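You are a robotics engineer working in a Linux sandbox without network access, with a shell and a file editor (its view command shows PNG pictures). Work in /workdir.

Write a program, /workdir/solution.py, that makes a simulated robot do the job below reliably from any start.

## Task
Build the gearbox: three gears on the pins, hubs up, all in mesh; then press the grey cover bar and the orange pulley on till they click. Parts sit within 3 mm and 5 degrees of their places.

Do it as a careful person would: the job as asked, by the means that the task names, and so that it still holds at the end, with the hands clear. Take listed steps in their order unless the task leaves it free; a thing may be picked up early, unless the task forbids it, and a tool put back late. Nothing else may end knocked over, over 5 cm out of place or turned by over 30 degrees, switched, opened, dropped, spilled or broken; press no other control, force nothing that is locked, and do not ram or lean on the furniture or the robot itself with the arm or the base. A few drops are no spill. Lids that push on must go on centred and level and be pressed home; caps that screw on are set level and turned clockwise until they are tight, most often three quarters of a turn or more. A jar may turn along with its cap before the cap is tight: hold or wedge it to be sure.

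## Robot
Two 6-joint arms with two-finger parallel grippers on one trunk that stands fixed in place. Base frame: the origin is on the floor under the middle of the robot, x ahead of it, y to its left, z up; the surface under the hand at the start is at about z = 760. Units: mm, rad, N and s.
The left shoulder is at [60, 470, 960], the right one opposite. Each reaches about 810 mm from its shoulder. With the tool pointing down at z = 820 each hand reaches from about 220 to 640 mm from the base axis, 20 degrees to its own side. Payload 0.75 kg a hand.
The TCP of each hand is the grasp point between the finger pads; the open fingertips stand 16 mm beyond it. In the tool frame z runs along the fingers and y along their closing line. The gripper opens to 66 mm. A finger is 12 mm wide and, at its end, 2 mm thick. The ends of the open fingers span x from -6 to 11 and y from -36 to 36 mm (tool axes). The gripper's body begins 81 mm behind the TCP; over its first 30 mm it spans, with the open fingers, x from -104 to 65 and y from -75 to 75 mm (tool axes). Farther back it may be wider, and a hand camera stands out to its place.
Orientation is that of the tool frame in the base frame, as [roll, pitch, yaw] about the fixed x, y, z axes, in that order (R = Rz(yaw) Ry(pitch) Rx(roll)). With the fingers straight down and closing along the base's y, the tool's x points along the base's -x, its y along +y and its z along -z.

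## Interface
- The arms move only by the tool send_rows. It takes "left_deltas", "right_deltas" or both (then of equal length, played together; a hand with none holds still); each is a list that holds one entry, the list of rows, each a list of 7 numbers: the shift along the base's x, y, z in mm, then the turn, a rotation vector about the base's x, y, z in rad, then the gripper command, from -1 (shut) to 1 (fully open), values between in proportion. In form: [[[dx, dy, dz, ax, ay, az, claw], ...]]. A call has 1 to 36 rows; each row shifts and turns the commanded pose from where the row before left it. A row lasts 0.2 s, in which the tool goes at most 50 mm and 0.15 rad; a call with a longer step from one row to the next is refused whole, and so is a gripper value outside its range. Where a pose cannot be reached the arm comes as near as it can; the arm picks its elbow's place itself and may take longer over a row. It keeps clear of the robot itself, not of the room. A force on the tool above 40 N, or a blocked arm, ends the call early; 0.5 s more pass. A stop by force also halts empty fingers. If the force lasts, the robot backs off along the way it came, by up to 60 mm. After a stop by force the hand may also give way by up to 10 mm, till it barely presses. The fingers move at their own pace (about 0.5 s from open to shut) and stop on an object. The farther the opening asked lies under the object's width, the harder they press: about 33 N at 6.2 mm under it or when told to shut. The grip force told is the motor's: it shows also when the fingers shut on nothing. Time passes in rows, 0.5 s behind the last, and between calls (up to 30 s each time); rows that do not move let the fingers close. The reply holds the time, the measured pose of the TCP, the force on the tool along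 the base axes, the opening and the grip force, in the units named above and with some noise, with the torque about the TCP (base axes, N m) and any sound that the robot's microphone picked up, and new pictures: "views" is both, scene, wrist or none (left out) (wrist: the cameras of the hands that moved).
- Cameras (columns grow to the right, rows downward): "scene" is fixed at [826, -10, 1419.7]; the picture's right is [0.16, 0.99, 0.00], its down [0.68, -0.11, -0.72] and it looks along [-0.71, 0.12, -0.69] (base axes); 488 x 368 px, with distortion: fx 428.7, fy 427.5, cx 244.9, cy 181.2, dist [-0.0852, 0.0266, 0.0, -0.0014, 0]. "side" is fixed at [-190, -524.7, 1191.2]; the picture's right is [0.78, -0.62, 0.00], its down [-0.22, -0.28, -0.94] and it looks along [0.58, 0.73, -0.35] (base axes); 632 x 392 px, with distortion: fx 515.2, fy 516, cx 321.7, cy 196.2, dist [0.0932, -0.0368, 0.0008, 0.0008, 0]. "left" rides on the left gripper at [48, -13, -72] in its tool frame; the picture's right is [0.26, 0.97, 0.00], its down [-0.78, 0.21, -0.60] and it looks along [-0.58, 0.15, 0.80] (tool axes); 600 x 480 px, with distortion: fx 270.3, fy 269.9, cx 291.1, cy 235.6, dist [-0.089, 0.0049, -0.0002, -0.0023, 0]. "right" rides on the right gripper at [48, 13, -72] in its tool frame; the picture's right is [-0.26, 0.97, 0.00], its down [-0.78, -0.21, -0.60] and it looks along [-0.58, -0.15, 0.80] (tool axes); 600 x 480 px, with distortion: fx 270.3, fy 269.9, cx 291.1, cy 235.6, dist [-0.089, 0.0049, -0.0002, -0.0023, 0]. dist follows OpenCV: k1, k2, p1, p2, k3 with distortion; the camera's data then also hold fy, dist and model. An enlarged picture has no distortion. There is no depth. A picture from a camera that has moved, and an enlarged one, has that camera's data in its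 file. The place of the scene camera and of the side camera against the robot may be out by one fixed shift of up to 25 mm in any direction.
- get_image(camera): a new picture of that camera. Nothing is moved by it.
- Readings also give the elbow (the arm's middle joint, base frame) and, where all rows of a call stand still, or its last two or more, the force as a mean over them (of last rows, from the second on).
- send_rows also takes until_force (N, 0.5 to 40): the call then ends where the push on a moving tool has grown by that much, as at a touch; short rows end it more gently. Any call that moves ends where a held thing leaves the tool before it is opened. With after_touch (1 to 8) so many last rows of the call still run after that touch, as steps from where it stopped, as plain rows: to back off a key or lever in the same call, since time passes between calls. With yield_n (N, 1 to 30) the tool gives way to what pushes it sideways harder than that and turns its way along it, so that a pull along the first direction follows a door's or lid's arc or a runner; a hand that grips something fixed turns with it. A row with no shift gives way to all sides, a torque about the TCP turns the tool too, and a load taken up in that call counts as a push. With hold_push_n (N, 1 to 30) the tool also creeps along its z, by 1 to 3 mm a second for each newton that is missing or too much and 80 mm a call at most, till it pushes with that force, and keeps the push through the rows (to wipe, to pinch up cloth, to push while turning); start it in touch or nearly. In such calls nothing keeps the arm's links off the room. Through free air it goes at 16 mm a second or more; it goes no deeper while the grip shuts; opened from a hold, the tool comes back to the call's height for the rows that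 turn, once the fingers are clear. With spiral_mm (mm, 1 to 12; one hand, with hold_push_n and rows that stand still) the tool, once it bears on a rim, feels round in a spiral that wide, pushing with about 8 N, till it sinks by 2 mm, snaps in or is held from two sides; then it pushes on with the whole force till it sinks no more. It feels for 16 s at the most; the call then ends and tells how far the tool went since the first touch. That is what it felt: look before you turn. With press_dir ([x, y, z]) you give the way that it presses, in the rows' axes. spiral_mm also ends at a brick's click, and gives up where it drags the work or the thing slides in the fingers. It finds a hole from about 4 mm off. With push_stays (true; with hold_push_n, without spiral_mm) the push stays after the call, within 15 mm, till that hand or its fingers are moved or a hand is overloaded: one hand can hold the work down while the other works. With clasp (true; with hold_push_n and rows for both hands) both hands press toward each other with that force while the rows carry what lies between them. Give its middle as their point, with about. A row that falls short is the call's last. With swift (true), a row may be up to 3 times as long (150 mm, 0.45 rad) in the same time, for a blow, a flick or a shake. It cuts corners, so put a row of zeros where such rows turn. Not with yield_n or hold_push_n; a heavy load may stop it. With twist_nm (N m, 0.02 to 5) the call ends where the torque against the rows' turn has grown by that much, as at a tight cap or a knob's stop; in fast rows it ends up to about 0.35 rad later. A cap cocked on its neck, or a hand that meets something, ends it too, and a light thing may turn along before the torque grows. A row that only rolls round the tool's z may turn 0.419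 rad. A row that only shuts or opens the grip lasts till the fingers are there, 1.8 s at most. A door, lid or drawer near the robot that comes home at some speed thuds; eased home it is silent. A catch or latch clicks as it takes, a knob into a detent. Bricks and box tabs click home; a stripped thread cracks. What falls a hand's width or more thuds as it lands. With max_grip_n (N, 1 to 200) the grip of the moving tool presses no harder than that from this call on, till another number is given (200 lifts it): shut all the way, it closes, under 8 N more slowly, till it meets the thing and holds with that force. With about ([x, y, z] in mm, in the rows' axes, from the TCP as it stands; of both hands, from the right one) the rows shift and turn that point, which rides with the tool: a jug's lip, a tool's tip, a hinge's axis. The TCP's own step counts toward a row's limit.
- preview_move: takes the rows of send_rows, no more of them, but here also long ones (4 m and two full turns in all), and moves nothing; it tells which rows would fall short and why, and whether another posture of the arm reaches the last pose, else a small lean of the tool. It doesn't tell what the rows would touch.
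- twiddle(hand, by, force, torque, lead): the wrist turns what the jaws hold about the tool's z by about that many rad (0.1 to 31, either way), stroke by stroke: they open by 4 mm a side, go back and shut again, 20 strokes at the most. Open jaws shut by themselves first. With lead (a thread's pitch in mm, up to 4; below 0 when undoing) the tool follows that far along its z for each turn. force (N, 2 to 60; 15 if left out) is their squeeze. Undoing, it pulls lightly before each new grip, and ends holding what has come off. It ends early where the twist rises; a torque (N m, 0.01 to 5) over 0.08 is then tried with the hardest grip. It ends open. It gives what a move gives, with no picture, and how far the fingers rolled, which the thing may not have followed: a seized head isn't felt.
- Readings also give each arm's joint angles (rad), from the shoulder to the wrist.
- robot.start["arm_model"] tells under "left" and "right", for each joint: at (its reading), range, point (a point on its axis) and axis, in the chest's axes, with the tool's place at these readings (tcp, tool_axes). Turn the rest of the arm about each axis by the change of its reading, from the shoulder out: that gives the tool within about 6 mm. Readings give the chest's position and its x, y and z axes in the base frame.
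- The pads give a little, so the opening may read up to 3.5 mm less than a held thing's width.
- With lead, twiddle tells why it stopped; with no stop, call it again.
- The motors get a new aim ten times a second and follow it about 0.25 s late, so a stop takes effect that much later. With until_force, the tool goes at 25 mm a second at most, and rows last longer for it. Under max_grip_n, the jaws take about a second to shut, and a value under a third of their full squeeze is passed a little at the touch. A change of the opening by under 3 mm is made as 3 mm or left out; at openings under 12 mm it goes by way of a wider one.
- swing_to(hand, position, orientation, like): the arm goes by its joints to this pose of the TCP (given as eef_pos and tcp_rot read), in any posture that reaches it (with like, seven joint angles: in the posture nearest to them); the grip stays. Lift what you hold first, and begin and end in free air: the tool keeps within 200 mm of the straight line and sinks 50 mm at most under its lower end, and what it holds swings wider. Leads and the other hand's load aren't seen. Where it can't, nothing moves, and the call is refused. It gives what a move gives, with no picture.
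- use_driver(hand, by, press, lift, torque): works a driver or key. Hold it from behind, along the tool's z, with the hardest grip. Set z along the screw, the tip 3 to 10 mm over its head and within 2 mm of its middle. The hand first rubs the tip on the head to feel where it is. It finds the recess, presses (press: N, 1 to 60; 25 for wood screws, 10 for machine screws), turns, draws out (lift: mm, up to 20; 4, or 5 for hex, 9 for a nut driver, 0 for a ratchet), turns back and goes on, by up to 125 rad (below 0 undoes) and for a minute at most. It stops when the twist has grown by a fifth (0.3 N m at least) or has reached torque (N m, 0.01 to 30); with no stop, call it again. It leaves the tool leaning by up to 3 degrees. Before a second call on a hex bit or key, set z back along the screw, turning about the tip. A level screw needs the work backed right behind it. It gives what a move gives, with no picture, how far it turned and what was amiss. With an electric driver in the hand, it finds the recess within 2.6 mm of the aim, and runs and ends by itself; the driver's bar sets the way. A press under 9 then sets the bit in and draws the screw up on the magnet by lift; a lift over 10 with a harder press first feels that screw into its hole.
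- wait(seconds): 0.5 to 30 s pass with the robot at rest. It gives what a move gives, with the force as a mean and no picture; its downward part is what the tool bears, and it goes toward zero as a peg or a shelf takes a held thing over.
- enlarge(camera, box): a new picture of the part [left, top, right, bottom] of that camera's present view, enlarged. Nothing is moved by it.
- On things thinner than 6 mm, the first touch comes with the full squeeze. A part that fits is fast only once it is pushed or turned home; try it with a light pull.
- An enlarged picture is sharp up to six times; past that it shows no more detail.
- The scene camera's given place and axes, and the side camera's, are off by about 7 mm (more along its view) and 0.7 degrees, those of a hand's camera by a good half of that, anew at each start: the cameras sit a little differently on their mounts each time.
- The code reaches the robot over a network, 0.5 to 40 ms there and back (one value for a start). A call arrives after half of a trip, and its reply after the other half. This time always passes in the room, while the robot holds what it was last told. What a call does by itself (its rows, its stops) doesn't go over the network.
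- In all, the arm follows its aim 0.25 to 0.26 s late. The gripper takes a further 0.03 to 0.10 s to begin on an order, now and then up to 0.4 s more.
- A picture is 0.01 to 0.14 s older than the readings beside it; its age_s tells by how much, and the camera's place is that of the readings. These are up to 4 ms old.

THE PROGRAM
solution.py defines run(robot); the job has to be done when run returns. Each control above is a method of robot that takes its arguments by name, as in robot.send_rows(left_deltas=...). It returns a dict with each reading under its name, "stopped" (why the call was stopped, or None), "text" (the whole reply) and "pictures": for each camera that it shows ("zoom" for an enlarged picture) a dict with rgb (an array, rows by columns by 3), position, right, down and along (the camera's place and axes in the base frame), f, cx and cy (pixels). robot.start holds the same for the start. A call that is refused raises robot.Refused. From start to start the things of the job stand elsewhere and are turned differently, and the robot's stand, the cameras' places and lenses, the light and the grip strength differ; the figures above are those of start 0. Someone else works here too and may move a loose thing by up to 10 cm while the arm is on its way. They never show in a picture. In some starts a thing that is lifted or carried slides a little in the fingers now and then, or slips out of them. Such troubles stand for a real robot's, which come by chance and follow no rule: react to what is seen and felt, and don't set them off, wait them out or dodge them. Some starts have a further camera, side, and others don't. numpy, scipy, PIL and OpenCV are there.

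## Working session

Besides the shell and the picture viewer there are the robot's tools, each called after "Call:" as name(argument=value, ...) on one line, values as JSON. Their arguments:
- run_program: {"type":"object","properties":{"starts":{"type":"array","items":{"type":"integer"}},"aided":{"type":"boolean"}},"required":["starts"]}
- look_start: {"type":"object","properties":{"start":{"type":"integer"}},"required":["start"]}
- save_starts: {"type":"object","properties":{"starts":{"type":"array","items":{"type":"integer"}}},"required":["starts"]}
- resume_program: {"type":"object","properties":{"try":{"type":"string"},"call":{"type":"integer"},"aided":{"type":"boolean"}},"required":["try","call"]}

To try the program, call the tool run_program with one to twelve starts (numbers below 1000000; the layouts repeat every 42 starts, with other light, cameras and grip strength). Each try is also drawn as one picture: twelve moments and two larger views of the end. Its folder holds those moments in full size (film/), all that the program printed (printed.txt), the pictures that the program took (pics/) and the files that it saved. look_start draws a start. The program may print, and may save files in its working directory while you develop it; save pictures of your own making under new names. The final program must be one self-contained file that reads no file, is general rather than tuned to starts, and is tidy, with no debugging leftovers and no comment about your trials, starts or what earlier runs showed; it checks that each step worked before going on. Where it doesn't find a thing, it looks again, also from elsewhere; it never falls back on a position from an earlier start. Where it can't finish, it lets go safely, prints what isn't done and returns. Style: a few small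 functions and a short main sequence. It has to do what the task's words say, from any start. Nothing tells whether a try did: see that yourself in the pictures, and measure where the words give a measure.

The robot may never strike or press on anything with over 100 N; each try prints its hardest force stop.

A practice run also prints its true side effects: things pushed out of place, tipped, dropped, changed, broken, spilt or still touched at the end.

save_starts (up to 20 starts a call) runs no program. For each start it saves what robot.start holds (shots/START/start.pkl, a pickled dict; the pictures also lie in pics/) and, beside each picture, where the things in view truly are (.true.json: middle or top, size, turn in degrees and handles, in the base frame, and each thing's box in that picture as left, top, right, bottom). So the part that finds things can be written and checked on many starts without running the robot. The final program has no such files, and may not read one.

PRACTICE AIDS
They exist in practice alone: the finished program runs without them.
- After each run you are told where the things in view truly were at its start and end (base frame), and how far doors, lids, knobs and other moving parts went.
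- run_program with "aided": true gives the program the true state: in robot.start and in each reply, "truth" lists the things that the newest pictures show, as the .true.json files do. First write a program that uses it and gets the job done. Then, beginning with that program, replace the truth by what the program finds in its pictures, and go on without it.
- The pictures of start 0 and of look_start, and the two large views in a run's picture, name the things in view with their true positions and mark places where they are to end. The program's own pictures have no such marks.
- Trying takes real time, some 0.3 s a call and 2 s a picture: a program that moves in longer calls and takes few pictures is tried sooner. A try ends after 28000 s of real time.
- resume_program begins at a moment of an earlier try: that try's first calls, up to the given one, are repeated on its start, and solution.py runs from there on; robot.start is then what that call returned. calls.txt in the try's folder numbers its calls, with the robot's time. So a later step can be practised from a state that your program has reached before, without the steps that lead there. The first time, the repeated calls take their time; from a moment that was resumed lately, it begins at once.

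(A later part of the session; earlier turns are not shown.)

View /workdir/v/m1.png

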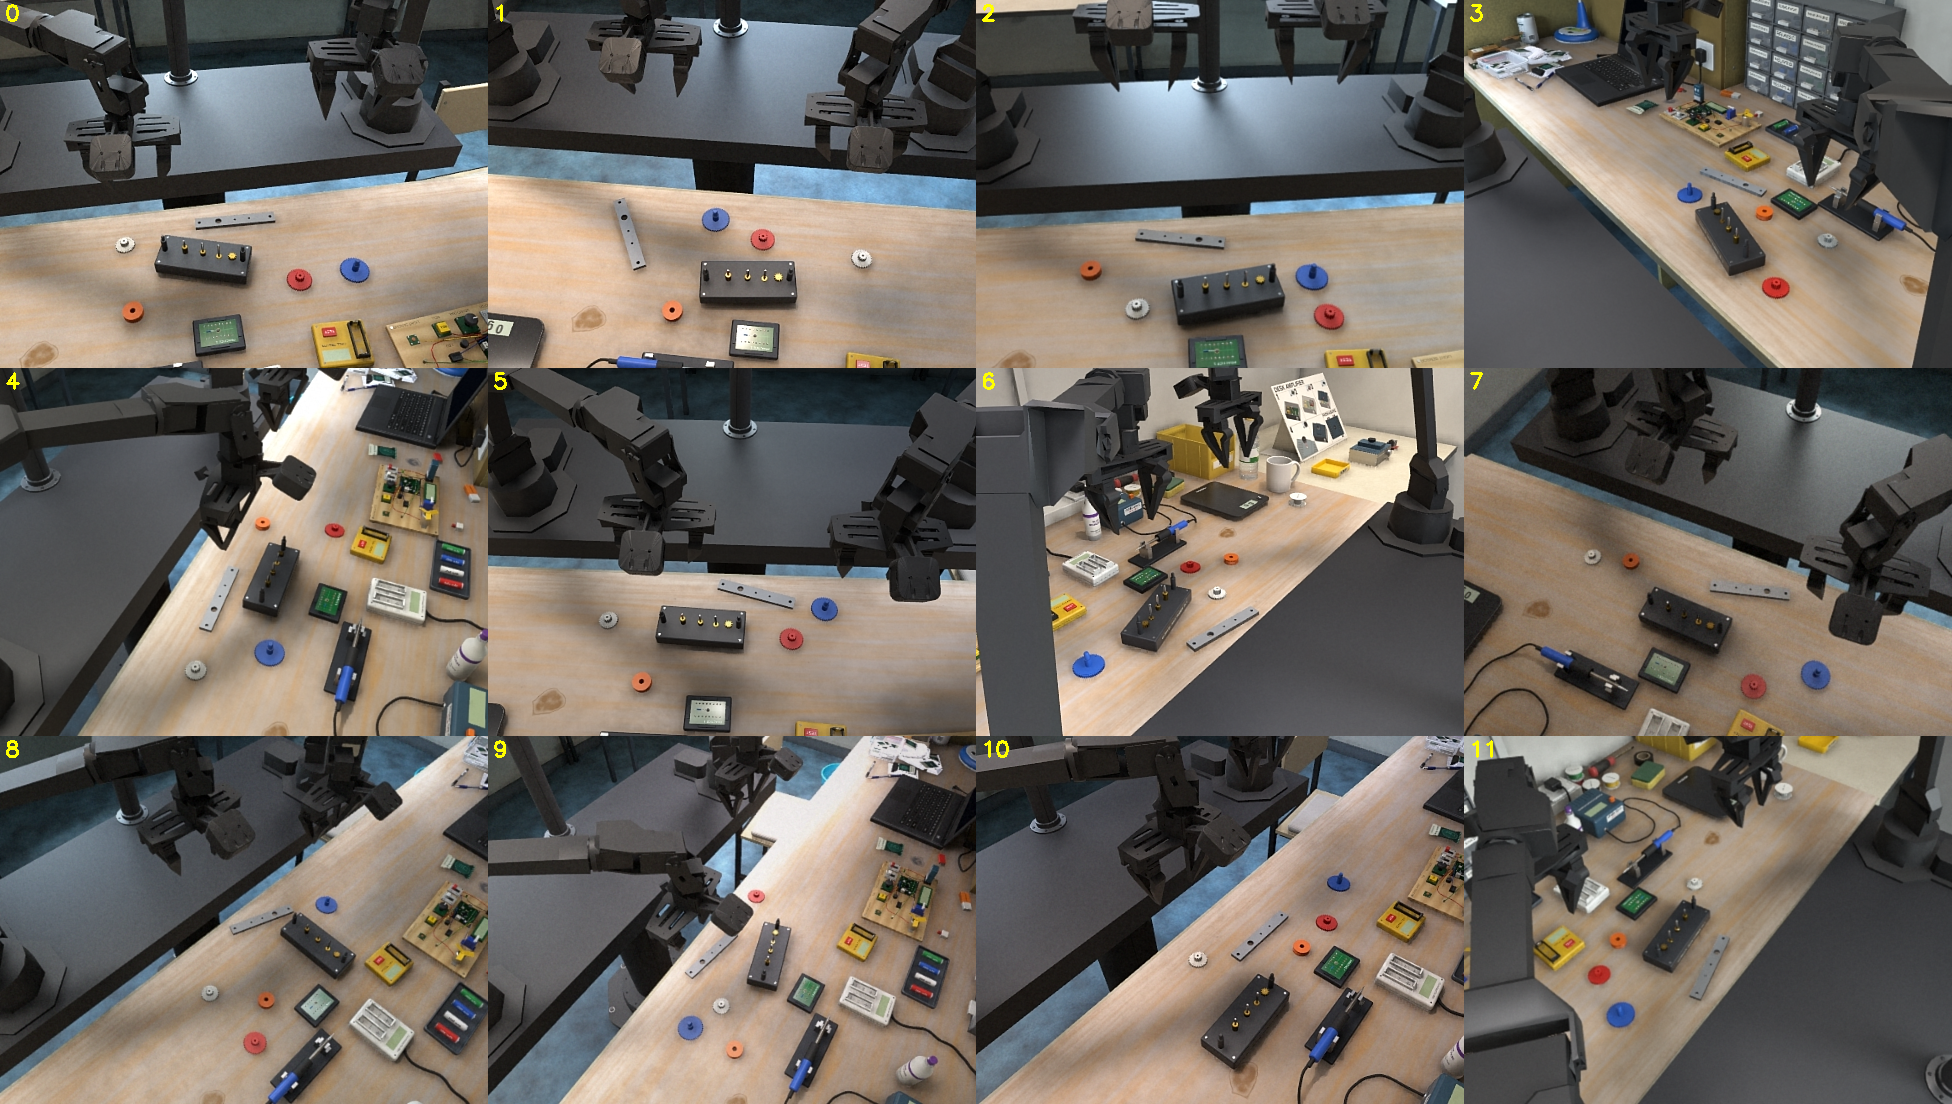

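View /workdir/v/m2.png

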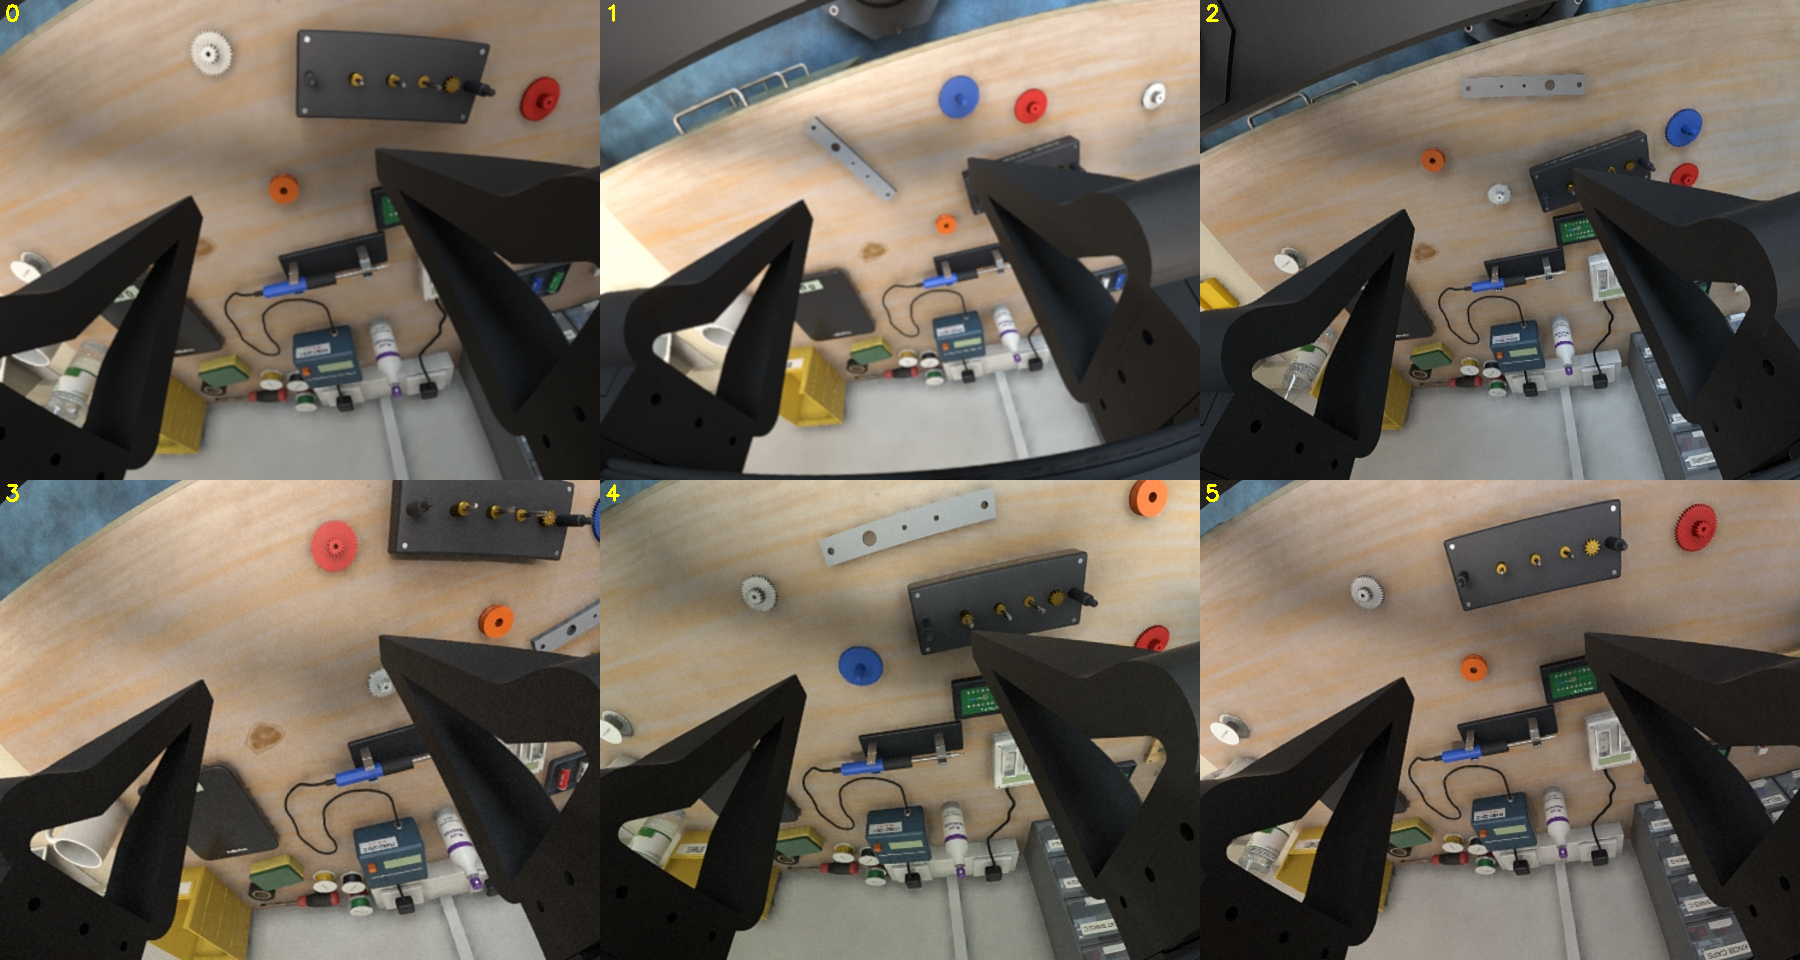

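Call:
look_start(start=3)

```text
t: 0.0
left_eef_pos: [323.5, 143.6, 1049.4]
left_tcp_rot: [3.124, -0.014, 3.14]
left_contact_force: [0.4, 0.2, -0.1]
left_torque: [0.03, 0.02, 0.0]
left_width: 66.0
left_gripper_force: 0.1
left_joint angles: [0.892, 0.222, 0.0, 1.318, 0.0, 1.625, 0.888]
left_elbow: [138.1, 374.3, 1240.0]
right_eef_pos: [385.2, -158.3, 979.0]
right_tcp_rot: [-3.129, -0.015, -3.136]
right_contact_force: [0.3, 0.0, -1.1]
right_torque: [-0.01, 0.05, 0.01]
right_width: 66.0
right_gripper_force: 0.0
right_joint angles: [0.763, 0.346, 0.0, 1.37, 0.002, 1.447, 0.756]
right_elbow: [174.2, -361.0, 1222.2]
chest position: [0.1, 0.0, 960.0]
chest axes: [[1.0, -0.0002, 0.0], [0.0002, 1.0, 0.0], [0.0, 0.0, 1.0]]
pictures: runs/003_start3/pics/000_scene.png, runs/003_start3/pics/000_right.png, runs/003_start3/pics/000_left.png, runs/003_start3/pics/000_side.png
```

```bash
cd /workdir; cat > solution.py <<'E'
import numpy as np, pickle, cv2
from scipy.spatial.transform import Rotation as Rot
def run(robot):
    st=robot.start
    print([k for k in st])
    T={t['name']:t for t in (st['truth'] if isinstance(st['truth'],list) else st['truth']['things'])} if 'truth' in st else None
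    print(st['truth'])
    sc=st['pictures']['scene']
    for n in ['gearbox base','white gear','red gear','blue gear','cover bar','pulley']:
        for cam in ['scene','side','right']:
            p=st['pictures'][cam]
            d=np.array(T[n]['centre'])-p['position']
            z=d@p['along']
            u=p['cx']+p['f']*(d@p['right'])/z; v=p['cy']+p['f']*(d@p['down'])/z
            h=p['f']*max(T[n]['size'])*0.65/z
            try:
                r=robot.enlarge(camera=cam,box=[int(u-h),int(v-h),int(u+h),int(v+h)])
                print(n,cam,{k:(v if k!='rgb' else v.shape) for k,v in r['pictures']['zoom'].items()})
            except Exception as e: print(n,cam,e)
E
```

```text
(no output)
```

Call:
run_program(starts=[0], aided=true)

```text
start 0: the program ran to its end; ended at 1 s after 18 calls; force stops 0; side effects: none; picture: runs/004_start0/film.png
truly, at the start (base frame, mm): gearbox base middle [349.0, 6.0, 794.0], turned -108.0 degrees; white gear middle [283.0, -140.0, 768.0], turned 37.0 degrees; red gear middle [411.0, 170.0, 768.0], turned 39.0 degrees; blue gear middle [408.0, 276.0, 776.0], turned 179.0 degrees; cover bar middle [255.0, 77.0, 764.0], turned -92.0 degrees; pulley middle [433.0, -122.0, 766.0], turned 89.0 degrees; green practice board middle [495.0, 15.0, 774.0], turned -90.0 degrees; steel board holder middle [495.0, 15.0, 767.0], turned -90.0 degrees; soldering iron middle [561.0, -105.0, 799.0], turned -90.0 degrees; soldering iron rest middle [560.0, -90.0, 783.0], turned -90.0 degrees; tester contact spring middle [521.0, 232.0, 785.0], slid to -0.0 (shut 0.0, open 2.0); first bay contact spring middle [576.0, 80.0, 791.0], slid to -0.0 (shut 0.0, open 2.0); test button middle [526.0, 188.0, 780.0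], slid to -0.0 (shut 0.0, open 2.0); yellow battery tester middle [545.0, 205.0, 774.0], turned -94.0 degrees; white battery charger middle [620.0, 65.0, 777.0], turned -88.0 degrees; yellow bell button middle [552.0, 373.0, 779.0], slid to -0.0 (shut 0.0, open 2.0)
truly, at the end (base frame, mm): gearbox base middle [349.0, 6.0, 794.0], turned -108.0 degrees; white gear middle [283.0, -140.0, 768.0], turned 37.0 degrees; red gear middle [411.0, 170.0, 768.0], turned 39.0 degrees; blue gear middle [408.0, 276.0, 776.0], turned 179.0 degrees; cover bar middle [255.0, 77.0, 764.0], turned -92.0 degrees; pulley middle [433.0, -122.0, 766.0], turned 89.0 degrees; green practice board middle [495.0, 15.0, 774.0], turned -90.0 degrees; steel board holder middle [495.0, 15.0, 767.0], turned -90.0 degrees; soldering iron middle [561.0, -105.0, 799.0], turned -90.0 degrees; soldering iron rest middle [560.0, -90.0, 783.0], turned -90.0 degrees; tester contact spring middle [521.0, 232.0, 785.0], slid to -0.0 (shut 0.0, open 2.0); first bay contact spring middle [576.0, 80.0, 791.0], slid to -0.0 (shut 0.0, open 2.0); test button middle [526.0, 188.0, 780.0], slid to -0.0 (shut 0.0, open 2.0); yellow battery tester middle [545.0, 205.0, 774.0], turned -94.0 degrees; white battery charger middle [620.0, 65.0, 777.0], turned -88.0 degrees; yellow bell button middle [552.0, 373.0, 779.0], slid to -0.0 (shut 0.0, open 2.0)
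truly, parts that move: tester contact spring slides from 0 (shut) to 2 (open) mm: -0 at the start, -0 to -0 on the way, -0 at the end; first bay contact spring slides from 0 (shut) to 2 (open) mm: -0 at the start, -0 to -0 on the way, -0 at the end; test button slides from 0 (shut) to 2 (open) mm: -0 at the start, -0 to -0 on the way, -0 at the end; yellow bell button slides from 0 (shut) to 2 (open) mm: -0 at the start, -0 to -0 on the way, -0 at the end; second bay contact spring slides from 0 (shut) to 2 (open) mm: -0 at the start, -0 to -0 on the way, -0 at the end
5, 0.    ]), 'down': array([ 0.681 , -0.113 , -0.7235]), 'along': array([-0.7137,  0.1184, -0.6904]), 'f': 5025.5, 'cx': -471.7, 'cy': -918.3, 'age_s': 0.022, 'rgb': (372, 488, 3)}
red gear side {'position': array([-190. , -524.7, 1191.2]), 'right': array([ 0.784 , -0.6208,  0.    ]), 'down': array([-0.2195, -0.2772, -0.9354]), 'along': array([ 0.5807,  0.7333, -0.3535]), 'f': 7192.4, 'cx': 39.7, 'cy': -303.6, 'age_s': 0.046, 'rgb': (389, 632, 3)}
red gear right 606 is not a number from 0 to 600
blue gear scene {'position': array([ 826. ,  -10. , 1419.7]), 'right': array([0.1637, 0.9865, 0.    ]), 'down': array([ 0.681 , -0.113 , -0.7235]), 'along': array([-0.7137,  0.1184, -0.6904]), 'f': 4314.1, 'cx': -953.7, 'cy': -648.9, 'age_s': 0.018, 'rgb': (372, 488, 3)}
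blue gear side {'position': array([-190. , -524.7, 1191.2]), 'right': array([ 0.784 , -0.6208,  0.    ]), 'down': array([-0.2195, -0.2772, -0.9354]), 'along': array([ 0.5807,  0.7333, -0.3535]), 'f': 6486.2, 'cx': 488.5, 'cy': -10.2, 'age_s': 0.033, 'rgb': (389, 632, 3)}
blue gear right 689 is not a number from 0 to 600
cover bar scene {'position': array([ 826. ,  -10. , 1419.7]), 'right': array([0.1637, 0.9865, 0.    ]), 'down': array([ 0.681 , -0.113 , -0.7235]), 'along': array([-0.7137,  0.1184, -0.6904]), 'f': 1554.0, 'cx': 259.7, 'cy': 51.7, 'age_s': 0.015, 'rgb': (372, 488, 3)}
cover bar side {'position': array([-190. , -524.7, 1191.2]), 'right': array([ 0.784 , -0.6208,  0.    ]), 'down': array([-0.2195, -0.2772, -0.9354]), 'along': array([ 0.5807,  0.7333, -0.3535]), 'f': 1608.1, 'cx': 364.8, 'cy': -58.5, 'age_s': 0.029, 'rgb': (389, 632, 3)}
cover bar right -246 is not a number from 0 to 480
pulley scene {'position': array([ 826. ,  -10. , 1419.7]), 'right': array([0.1637, 0.9865, 0.    ]), 'down': array([ 0.681 , -0.113 , -0.7235]), 'along': array([-0.7137,  0.1184, -0.6904]), 'f': 5905.0, 'cx': 1705.7, 'cy': -1629.4, 'age_s': 0.035, 'rgb': (372, 488, 3)}
pulley side {'position': array([-190. , -524.7, 1191.2]), 'right': array([ 0.784 , -0.6208,  0.    ]), 'down': array([-0.2195, -0.2772, -0.9354]), 'along': array([ 0.5807,  0.7333, -0.3535]), 'f': 7233.9, 'cx': -1783.8, 'cy': -1118.9, 'age_s': 0.026, 'rgb': (389, 632, 3)}
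pulley right {'position': array([ 293.4,  -73. , 1051.1]), 'right': array([ 0.247 ,  0.9688, -0.0183]), 'down': array([ 0.7861, -0.1893,  0.5885]), 'along': array([ 0.5666, -0.1598, -0.8083]), 'f': 2842.9, 'cx': 364.4, 'cy': 689.9, 'age_s': 0.028, 'rgb': (479, 600, 3)}
```

```bash
cd /workdir; ls runs/004_start0 runs/004_start0/pics; head -c 3000 runs/004_start0/printed.txt; cat runs/004_start0/calls.txt | head; cat > m.py <<'E'
import sys,cv2,numpy as np
out=sys.argv[1]; cols=int(sys.argv[2]); fs=sys.argv[3:]
ims=[cv2.imread(f) for f in fs]
H=max(i.shape[0] for i in ims);W=max(i.shape[1] for i in ims)
L=[]
for f,i in zip(fs,ims):
    c=np.zeros((H,W,3),np.uint8); c[:i.shape[0],:i.shape[1]]=i
    cv2.putText(c,f.split('/')[-1],(5,15),0,0.5,(0,255,255),1); L.append(c)
while len(L)%cols: L.append(L[0]*0)
cv2.imwrite(out,np.vstack([np.hstack(L[i:i+cols]) for i in range(0,len(L),cols)]))
E
python3 m.py v/a.png 3 $(ls runs/004_start0/pics/*zoom*.png | head -9)
```

```text
runs/004_start0:
calls.txt
film
film.png
pics
printed.txt
solution.py

runs/004_start0/pics:
000_left.json
000_left.png
000_right.json
000_right.png
000_scene.json
000_scene.png
000_side.json
000_side.png
001_zoom.json
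001_zoom.png
002_zoom.json
002_zoom.png
003_zoom.json
003_zoom.png
004_zoom.json
004_zoom.png
005_zoom.json
005_zoom.png
006_zoom.json
006_zoom.png
007_zoom.json
007_zoom.png
008_zoom.json
008_zoom.png
009_zoom.json
009_zoom.png
010_zoom.json
010_zoom.png
011_zoom.json
011_zoom.png
012_zoom.json
012_zoom.png
013_zoom.json
013_zoom.png
014_zoom.json
014_zoom.png
['stopped', 'text', 't', 'left_eef_pos', 'left_tcp_rot', 'left_contact_force', 'left_torque', 'left_width', 'left_gripper_force', 'left_joint angles', 'left_elbow', 'right_eef_pos', 'right_tcp_rot', 'right_contact_force', 'right_torque', 'right_width', 'right_gripper_force', 'right_joint angles', 'right_elbow', 'chest position', 'chest axes', 'truth', 'pictures', 'arm_model']
[{'name': 'gearbox base', 'centre': [349.0, 6.0, 794.0], 'size': [166.0, 70.0, 68.0], 'yaw': -108.0, 'tilt': 0, 'foot_top_z': [760.0, 828.0]}, {'name': 'white gear', 'centre': [283.0, -140.0, 768.0], 'size': [35.0, 35.0, 16.0], 'yaw': 37.0, 'tilt': 0, 'foot_top_z': [760.0, 776.0]}, {'name': 'red gear', 'centre': [411.0, 170.0, 768.0], 'size': [43.0, 43.0, 16.0], 'yaw': 39.0, 'tilt': 0, 'foot_top_z': [760.0, 776.0]}, {'name': 'blue gear', 'centre': [408.0, 276.0, 776.0], 'size': [51.0, 51.0, 33.0], 'yaw': 179.0, 'tilt': 0, 'foot_top_z': [760.0, 793.0]}, {'name': 'cover bar', 'centre': [255.0, 77.0, 764.0], 'size': [160.0, 24.0, 8.0], 'yaw': -92.0, 'tilt': 0, 'foot_top_z': [760.0, 768.0]}, {'name': 'pulley', 'centre': [433.0, -122.0, 766.0], 'size': [34.0, 34.0, 12.0], 'yaw': 89.0, 'tilt': 0, 'foot_top_z': [760.0, 772.0]}, {'name': 'green practice board', 'centre': [495.0, 15.0, 774.0], 'size': [60.0, 40.0, 5.0], 'yaw': -90.0, 'tilt': 0, 'foot_top_z': [772.0, 777.0]}, {'name': 'steel board holder', 'centre': [495.0, 15.0, 767.0], 'size': [80.0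, 60.0, 15.0], 'yaw': -90.0, 'tilt': 0, 'foot_top_z': [760.0, 775.0]}, {'name': 'soldering iron', 'centre': [561.0, -105.0, 799.0], 'size': [173.0, 18.0, 18.0], 'yaw': -90.0, 'tilt': 7, 'foot_top_z': [789.0, 809.0]}, {'name': 'soldering iron rest', 'centre': [560.0, -90.0, 783.0], 'size': [150.0, 55.0, 47.0], 'yaw': -90.0, 'tilt': 0, 'foot_top_z': [760.0, 807.0]}, {'name': 'tester contact spring', 'centre': [521.0, 232.0, 785.0], 'moves': 'slides', 'axis': [-1.0, 0.07, 0.0], 'now': -0.0, 'shut_open': [0.0, 2.0]}, {'name': 'first bay contact spring', 'centre': [576.0, 80.0, 791.0], 'moves': 'slides', 'axis': [-1.0, -0.03, 0.0], 'now': -0.0, 'shut_open': [0.0, 2.0]}, {'name': 'test button', 'centre': [526.0, 188.0, 780.0], 'handles': [[526.0, 188.0, 782.0]], 'moves': 'slides', 'axis': [0.0, 0.0, -1.0], 'now': -0.0, 'shut_open': [0.0, 2.0]}, {'name': 'yellow battery tester', 'centre': [545.0, 205.0, 774.0], 'size': [85.0, 75.0, 29.0], 'yaw': -94.0, 'tilt': 0, 'foot_top_z': [760.0, 789.0]}, {'name': 'white battery charger', 'centre': [620.0, 65.0, 777.0], 'size': [75.0, 110.0, 35.0], 'yaw': -88.0, 'tilt': 0, 'foot_top_z': [760.0, 795.0]}, {'name': 'yellow bell button', 'centre': [552.0, 373.0, 779.0], 'handles': [[552.0, 373.0, 783.0]], 'moves': 'slides', 'axis': [0.0, 0.0, -1.0], 'now': -0.0, 'shut_open': [0.0, 2.0]}]
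gearbox base scene {'position': array([ 826. ,  -10. , 1419.7]), 'right': array([0.1637, 0.9865, 0.    ]), 'down': array([ 0.681 , -0.113 , -0.7235]), 'along': array([-0.7137,  0.1184, -0.6904]), 'f': 1321.4, 'cx': 352.7, 'cy':1 0.1 s enlarge
2 0.1 s enlarge
3 0.2 s enlarge
4 0.3 s enlarge
5 0.3 s enlarge
6 0.3 s enlarge
7 0.4 s enlarge
8 0.5 s enlarge
9 0.5 s enlarge
10 0.6 s enlarge
```

View /workdir/v/a.png

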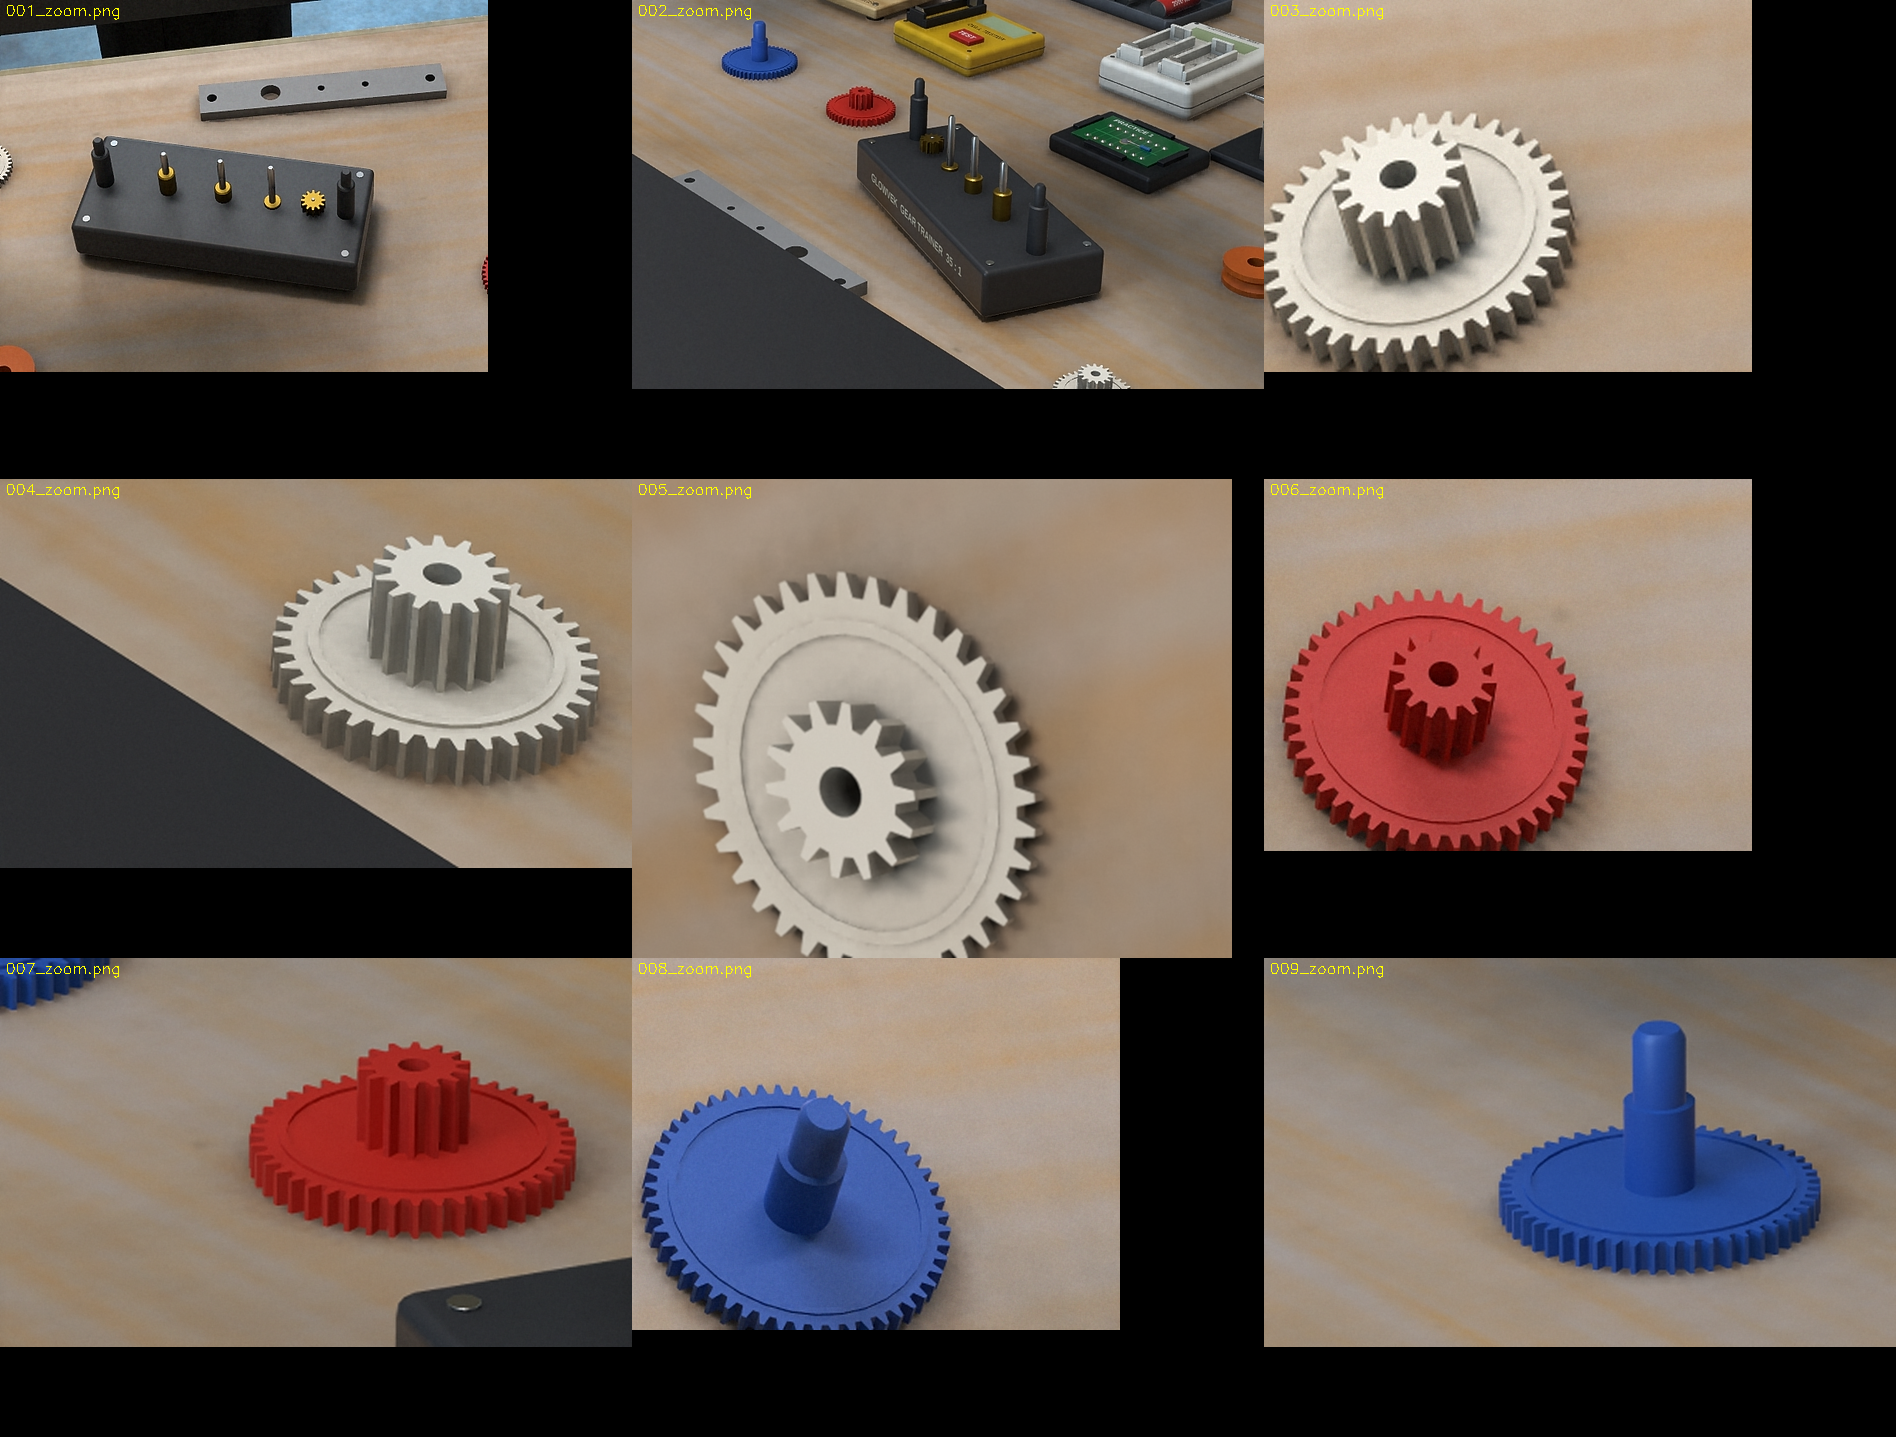

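View /workdir/runs/004_start0/film.png

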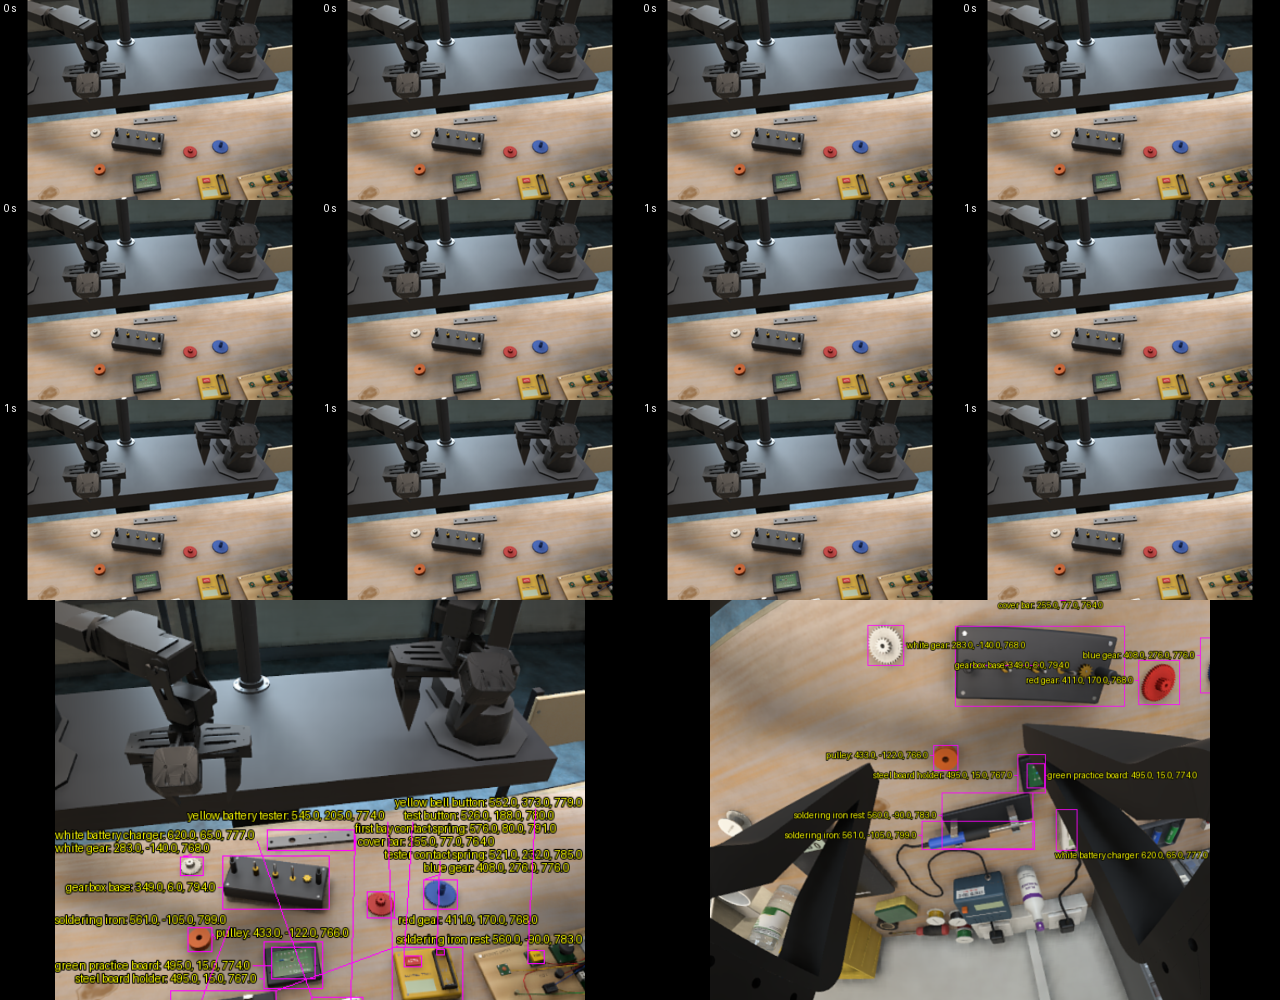

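```bash
cd /workdir; cat > solution.py <<'E'
import numpy as np, pickle, cv2
from scipy.spatial.transform import Rotation as Rot
DOWN=Rot.from_euler('xyz',[np.pi,0,np.pi])
class Arm:
    def __init__(s,robot,h):
        s.r=robot;s.h=h;s.upd(robot.start);s.cp=s.p.copy();s.cR=s.R;s.g=1
    def upd(s,o):
        s.o=o;s.p=np.array(o[s.h+'_eef_pos']);s.R=Rot.from_euler('xyz',o[s.h+'_tcp_rot'])
    def go(s,p,R,g=None,step=30,**k):
        if g is not None:s.g=g
        d=np.array(p)-s.cp;w=(R*s.cR.inv()).as_rotvec()
        n=int(max(np.linalg.norm(d)/step,np.linalg.norm(w)/0.12))+1
        o=s.r.send_rows(**{s.h+'_deltas':[[list(d/n)+list(w/n)+[s.g]]*n]},**k)
        s.cp=np.array(p,float);s.cR=R;s.upd(o)
        print(s.h,'cmd',s.cp.round(1),'err',(s.p-s.cp).round(1),np.degrees((s.R*s.cR.inv()).as_rotvec()).round(2),o[s.h+'_contact_force'],o['stopped'])
        return o
def zoom(robot,cam,p,P,size):
    d=np.array(P)-p['position']
    z=d@p['along'];x=(d@p['right'])/z;y=(d@p['down'])/z
    r2=x*x+y*y;k=1+p['dist'][0]*r2+p['dist'][1]*r2*r2
    u=p['cx']+p['f']*x*k; v=p['cy']+p['f']*y*k
    H,W=p['rgb'].shape[:2]
    h=p['f']*size/2/z; hv=h*H/W
    u=np.clip(u,h,W-h);v=np.clip(v,hv,H-hv)
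    return robot.enlarge(camera=cam,box=[int(u-h),int(v-hv),int(u+h),int(v+hv)])
def run(robot):
    st=robot.start
    T={t['name']:t for t in st['truth']}
    b=np.array(T['gearbox base']['centre']);a=np.radians(T['gearbox base']['yaw']);ax=np.array([np.cos(a),np.sin(a),0])
    for cam in ['scene','side']:
        for s in [-50,0,50]:
            zoom(robot,cam,st['pictures'][cam],b+ax*s+[0,0,10],110)
    A=Arm(robot,'right')
    for P,yaw in [(b+[30,0,120],0),(b+[0,0,90],-18),(b+[0,0,70]+ax*50,-18),(b+[0,0,70]-ax*50,-18)]:
        o=A.go(P,Rot.from_euler('z',yaw,degrees=True)*DOWN,views='wrist')
        print(o['text'])
        o=robot.wait(seconds=1);A.upd(o);print((A.p-A.cp).round(1))
        o=robot.get_image(camera='right');p=o['pictures']['right']
        zoom(robot,'right',p,b,190)
    for n,sz in [('pulley',60),('cover bar',190),('white gear',60)]:
        c=np.array(T[n]['centre'])
        A.go(A.cp*[1,1,0]+[0,0,920],DOWN)
        A.go(c*[1,1,0]+[45,0,920],DOWN)
        o=A.go(c*[1,1,0]+[45,0,880],DOWN,views='wrist')
        zoom(robot,'right',o['pictures']['right'],c,sz)
E
```

```text
(no output)
```

Call:
run_program(starts=[0], aided=true)

```text
start 0: the program ran to its end; ended at 24 s after 34 calls; force stops 0; side effects: none; picture: runs/005_start0/film.png
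truly, at the start (base frame, mm): gearbox base middle [349.0, 6.0, 794.0], turned -108.0 degrees; white gear middle [283.0, -140.0, 768.0], turned 37.0 degrees; red gear middle [411.0, 170.0, 768.0], turned 39.0 degrees; blue gear middle [408.0, 276.0, 776.0], turned 179.0 degrees; cover bar middle [255.0, 77.0, 764.0], turned -92.0 degrees; pulley middle [433.0, -122.0, 766.0], turned 89.0 degrees; green practice board middle [495.0, 15.0, 774.0], turned -90.0 degrees; steel board holder middle [495.0, 15.0, 767.0], turned -90.0 degrees; soldering iron middle [561.0, -105.0, 799.0], turned -90.0 degrees; soldering iron rest middle [560.0, -90.0, 783.0], turned -90.0 degrees; tester contact spring middle [521.0, 232.0, 785.0], slid to -0.0 (shut 0.0, open 2.0); first bay contact spring middle [576.0, 80.0, 791.0], slid to -0.0 (shut 0.0, open 2.0); test button middle [526.0, 188.0, 780.0], slid to -0.0 (shut 0.0, open 2.0); yellow battery tester middle [545.0, 205.0, 774.0], turned -94.0 degrees; white battery charger middle [620.0, 65.0, 777.0], turned -88.0 degrees; yellow bell button middle [552.0, 373.0, 779.0], slid to -0.0 (shut 0.0, open 2.0)
truly, at the end (base frame, mm): gearbox base middle [349.0, 6.0, 794.0], turned -108.0 degrees; white gear middle [283.0, -140.0, 768.0], turned 37.0 degrees; red gear middle [411.0, 170.0, 768.0], turned 39.0 degrees; blue gear middle [408.0, 276.0, 776.0], turned 179.0 degrees; cover bar middle [255.0, 77.0, 764.0], turned -92.0 degrees; pulley middle [433.0, -122.0, 766.0], turned 89.0 degrees; soldering iron middle [561.0, -105.0, 799.0], turned -90.0 degrees; green practice board middle [495.0, 15.0, 774.0], turned -90.0 degrees; steel board holder middle [495.0, 15.0, 767.0], turned -90.0 degrees; soldering iron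 rest middle [560.0, -90.0, 783.0], turned -90.0 degrees; tester contact spring middle [521.0, 232.0, 785.0], slid to -0.0 (shut 0.0, open 2.0); first bay contact spring middle [576.0, 80.0, 791.0], slid to -0.0 (shut 0.0, open 2.0); test button middle [526.0, 188.0, 780.0], slid to -0.0 (shut 0.0, open 2.0); yellow battery tester middle [545.0, 205.0, 774.0], turned -94.0 degrees; white battery charger middle [620.0, 65.0, 777.0], turned -88.0 degrees; soldering iron lead middle [673.0, -234.0, 766.0]
truly, parts that move: tester contact spring slides from 0 (shut) to 2 (open) mm: -0 at the start, -0 to -0 on the way, -0 at the end; first bay contact spring slides from 0 (shut) to 2 (open) mm: -0 at the start, -0 to -0 on the way, -0 at the end; test button slides from 0 (shut) to 2 (open) mm: -0 at the start, -0 to -0 on the way, -0 at the end; yellow bell button slides from 0 (shut) to 2 (open) mm: -0 at the start, -0 to -0 on the way, -0 at the end; spray head slides from 0 (shut) to 5 (open) mm: -0 at the start, -0 to -0 on the way, -0 at the end; soldering switch slides from 0 (shut) to 12 (open) mm: 0 at the start, 0 to 0 on the way, 0 at the end
ft_gripper_force: 0.0
left_joint angles: [0.686, 0.037, 0.0, 1.499, -0.003, 1.625, 0.682]
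left_elbow: [114.9, 425.1, 1258.2]
right_eef_pos: [332.3, -43.1, 856.1]
right_tcp_rot: [-3.122, 0.0, 2.826]
right_contact_force: [5.1, 9.2, -1.5]
right_torque: [0.01, 0.06, -0.12]
right_width: 65.9
right_gripper_force: 0.1
right_joint angles: [1.005, 0.653, 0.0, 1.279, -0.005, 1.227, 1.321]
right_elbow: [183.0, -276.0, 1162.1]
right joints allow a turn about the tool's z of: [1.745, -4.363]
chest position: [0.0, -0.2, 960.0]
chest axes: [[1.0, 0.0, 0.0], [0.0, 1.0, 0.0], [0.0, 0.0, 1.0]]
[-1.6 -2.2 -8. ]
right cmd [364.5  53.6 864. ] err [ -2.1 -10.3  -4. ] [-0.54 -0.07  0.2 ] [-2.0, -5.0, 1.8] None
t: 10.1
left_eef_pos: [344.3, 238.8, 1068.5]
left_tcp_rot: [3.126, -0.012, 3.14]
left_contact_force: [-1.7, 0.5, 0.2]
left_torque: [-0.05, -0.04, 0.04]
left_width: 65.9
left_gripper_force: 0.1
left_joint angles: [0.686, 0.037, 0.0, 1.499, -0.003, 1.625, 0.682]
left_elbow: [114.9, 425.1, 1258.2]
right_eef_pos: [362.4, 43.3, 860.0]
right_tcp_rot: [-3.133, 0.004, 2.831]
right_contact_force: [-2.0, -5.0, 1.8]
right_torque: [0.0, 0.05, 0.09]
right_width: 65.9
right_gripper_force: 0.0
right_joint angles: [1.04, 1.182, 0.0, 0.251, -0.005, 1.716, 1.349]
right_elbow: [211.9, -211.0, 1018.9]
right hand out of reach, approached as far as the arm can: row 4 (row 4: joint 2 at its end (1 is at the shoulder); short by 7.0 mm and 0.0 rad)
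right joints allow a turn about the tool's z of: [1.571, -4.363]
chest position: [0.0, -0.2, 960.0]
chest axes: [[1.0, 0.0, 0.0], [0.0, 1.0, 0.0], [0.0, 0.0, 1.0]]
[-1.7 -9.7 -3.3]
right cmd [364.5  53.6 920. ] err [ -3.6 -12.4 -63.2] [ -1.29   0.17 -15.22] [3.5, 5.5, -2.1] None
right cmd [ 478. -122.  920.] err [ -3.4  -8.1 -54.7] [ -0.55   0.48 -14.99] [10.2, 8.5, -0.7] None
right cmd [ 478. -122.  880.] err [ -2.7  -7.4 -40.5] [  0.61  -0.49 -14.87] [1.0, 1.2, 1.8] None
right cmd [ 478. -122.  920.] err [ -8.2 -11.7 -60.9] [ -1.     1.06 -14.86] [-0.2, -0.5, -3.5] None
right cmd [300.  77. 920.] err [ -5.4 -13.2 -49.3] [ -0.27  -0.49 -14.13] [-5.6, -14.0, -0.9] None
right cmd [300.  77. 880.] err [ -3.5 -10.  -41.7] [  0.41  -0.69 -14.18] [1.0, 2.4, 2.9] None
right cmd [300.  77. 920.] err [ -4.1 -11.  -49.1] [ -0.43  -0.35 -14.19] [-5.0, -14.1, -0.2] None
right cmd [ 328. -140.  920.] err [ -4.2  -7.6 -46.2] [ -0.35  -0.19 -14.7 ] [4.1, 5.6, -1.8] None
right cmd [ 328. -140.  880.] err [ -4.   -7.7 -36.5] [  0.69  -0.78 -14.7 ] [1.0, 1.4, 2.8] None
```

```bash
cd /workdir; grep -E "cmd|reach|^\[" runs/005_start0/printed.txt | cut -c1-250;  python3 m.py v/a.png 3 $(ls runs/005_start0/pics/*zoom*.png | head -6); python3 m.py v/b.png 3 $(ls runs/005_start0/pics/*zoom*.png | tail -n +7)  $(ls runs/005_start0/pics/*right.png | tail -n 2)
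```

```text
right cmd [379.   6. 914.] err [-2.6 -5.  -0.2] [-0.32  0.23  0.03] [-7.8, -12.0, -2.5] None
[-2.1 -4.3  0.2]
right cmd [349.   6. 884.] err [ -0.8  -4.  -12. ] [-1.31  0.54  0.38] [8.9, 13.6, -0.7] None
[ -0.9  -3.8 -11.3]
right cmd [333.5 -41.6 864. ] err [-1.2 -1.5 -7.9] [-1.07  0.35 -0.08] [5.1, 9.2, -1.5] None
[-1.6 -2.2 -8. ]
right cmd [364.5  53.6 864. ] err [ -2.1 -10.3  -4. ] [-0.54 -0.07  0.2 ] [-2.0, -5.0, 1.8] None
right hand out of reach, approached as far as the arm can: row 4 (row 4: joint 2 at its end (1 is at the shoulder); short by 7.0 mm and 0.0 rad)
[-1.7 -9.7 -3.3]
right cmd [364.5  53.6 920. ] err [ -3.6 -12.4 -63.2] [ -1.29   0.17 -15.22] [3.5, 5.5, -2.1] None
right cmd [ 478. -122.  920.] err [ -3.4  -8.1 -54.7] [ -0.55   0.48 -14.99] [10.2, 8.5, -0.7] None
right cmd [ 478. -122.  880.] err [ -2.7  -7.4 -40.5] [  0.61  -0.49 -14.87] [1.0, 1.2, 1.8] None
right cmd [ 478. -122.  920.] err [ -8.2 -11.7 -60.9] [ -1.     1.06 -14.86] [-0.2, -0.5, -3.5] None
right cmd [300.  77. 920.] err [ -5.4 -13.2 -49.3] [ -0.27  -0.49 -14.13] [-5.6, -14.0, -0.9] None
right cmd [300.  77. 880.] err [ -3.5 -10.  -41.7] [  0.41  -0.69 -14.18] [1.0, 2.4, 2.9] None
right cmd [300.  77. 920.] err [ -4.1 -11.  -49.1] [ -0.43  -0.35 -14.19] [-5.0, -14.1, -0.2] None
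right cmd [ 328. -140.  920.] err [ -4.2  -7.6 -46.2] [ -0.35  -0.19 -14.7 ] [4.1, 5.6, -1.8] None
right cmd [ 328. -140.  880.] err [ -4.   -7.7 -36.5] [  0.69  -0.78 -14.7 ] [1.0, 1.4, 2.8] None
```

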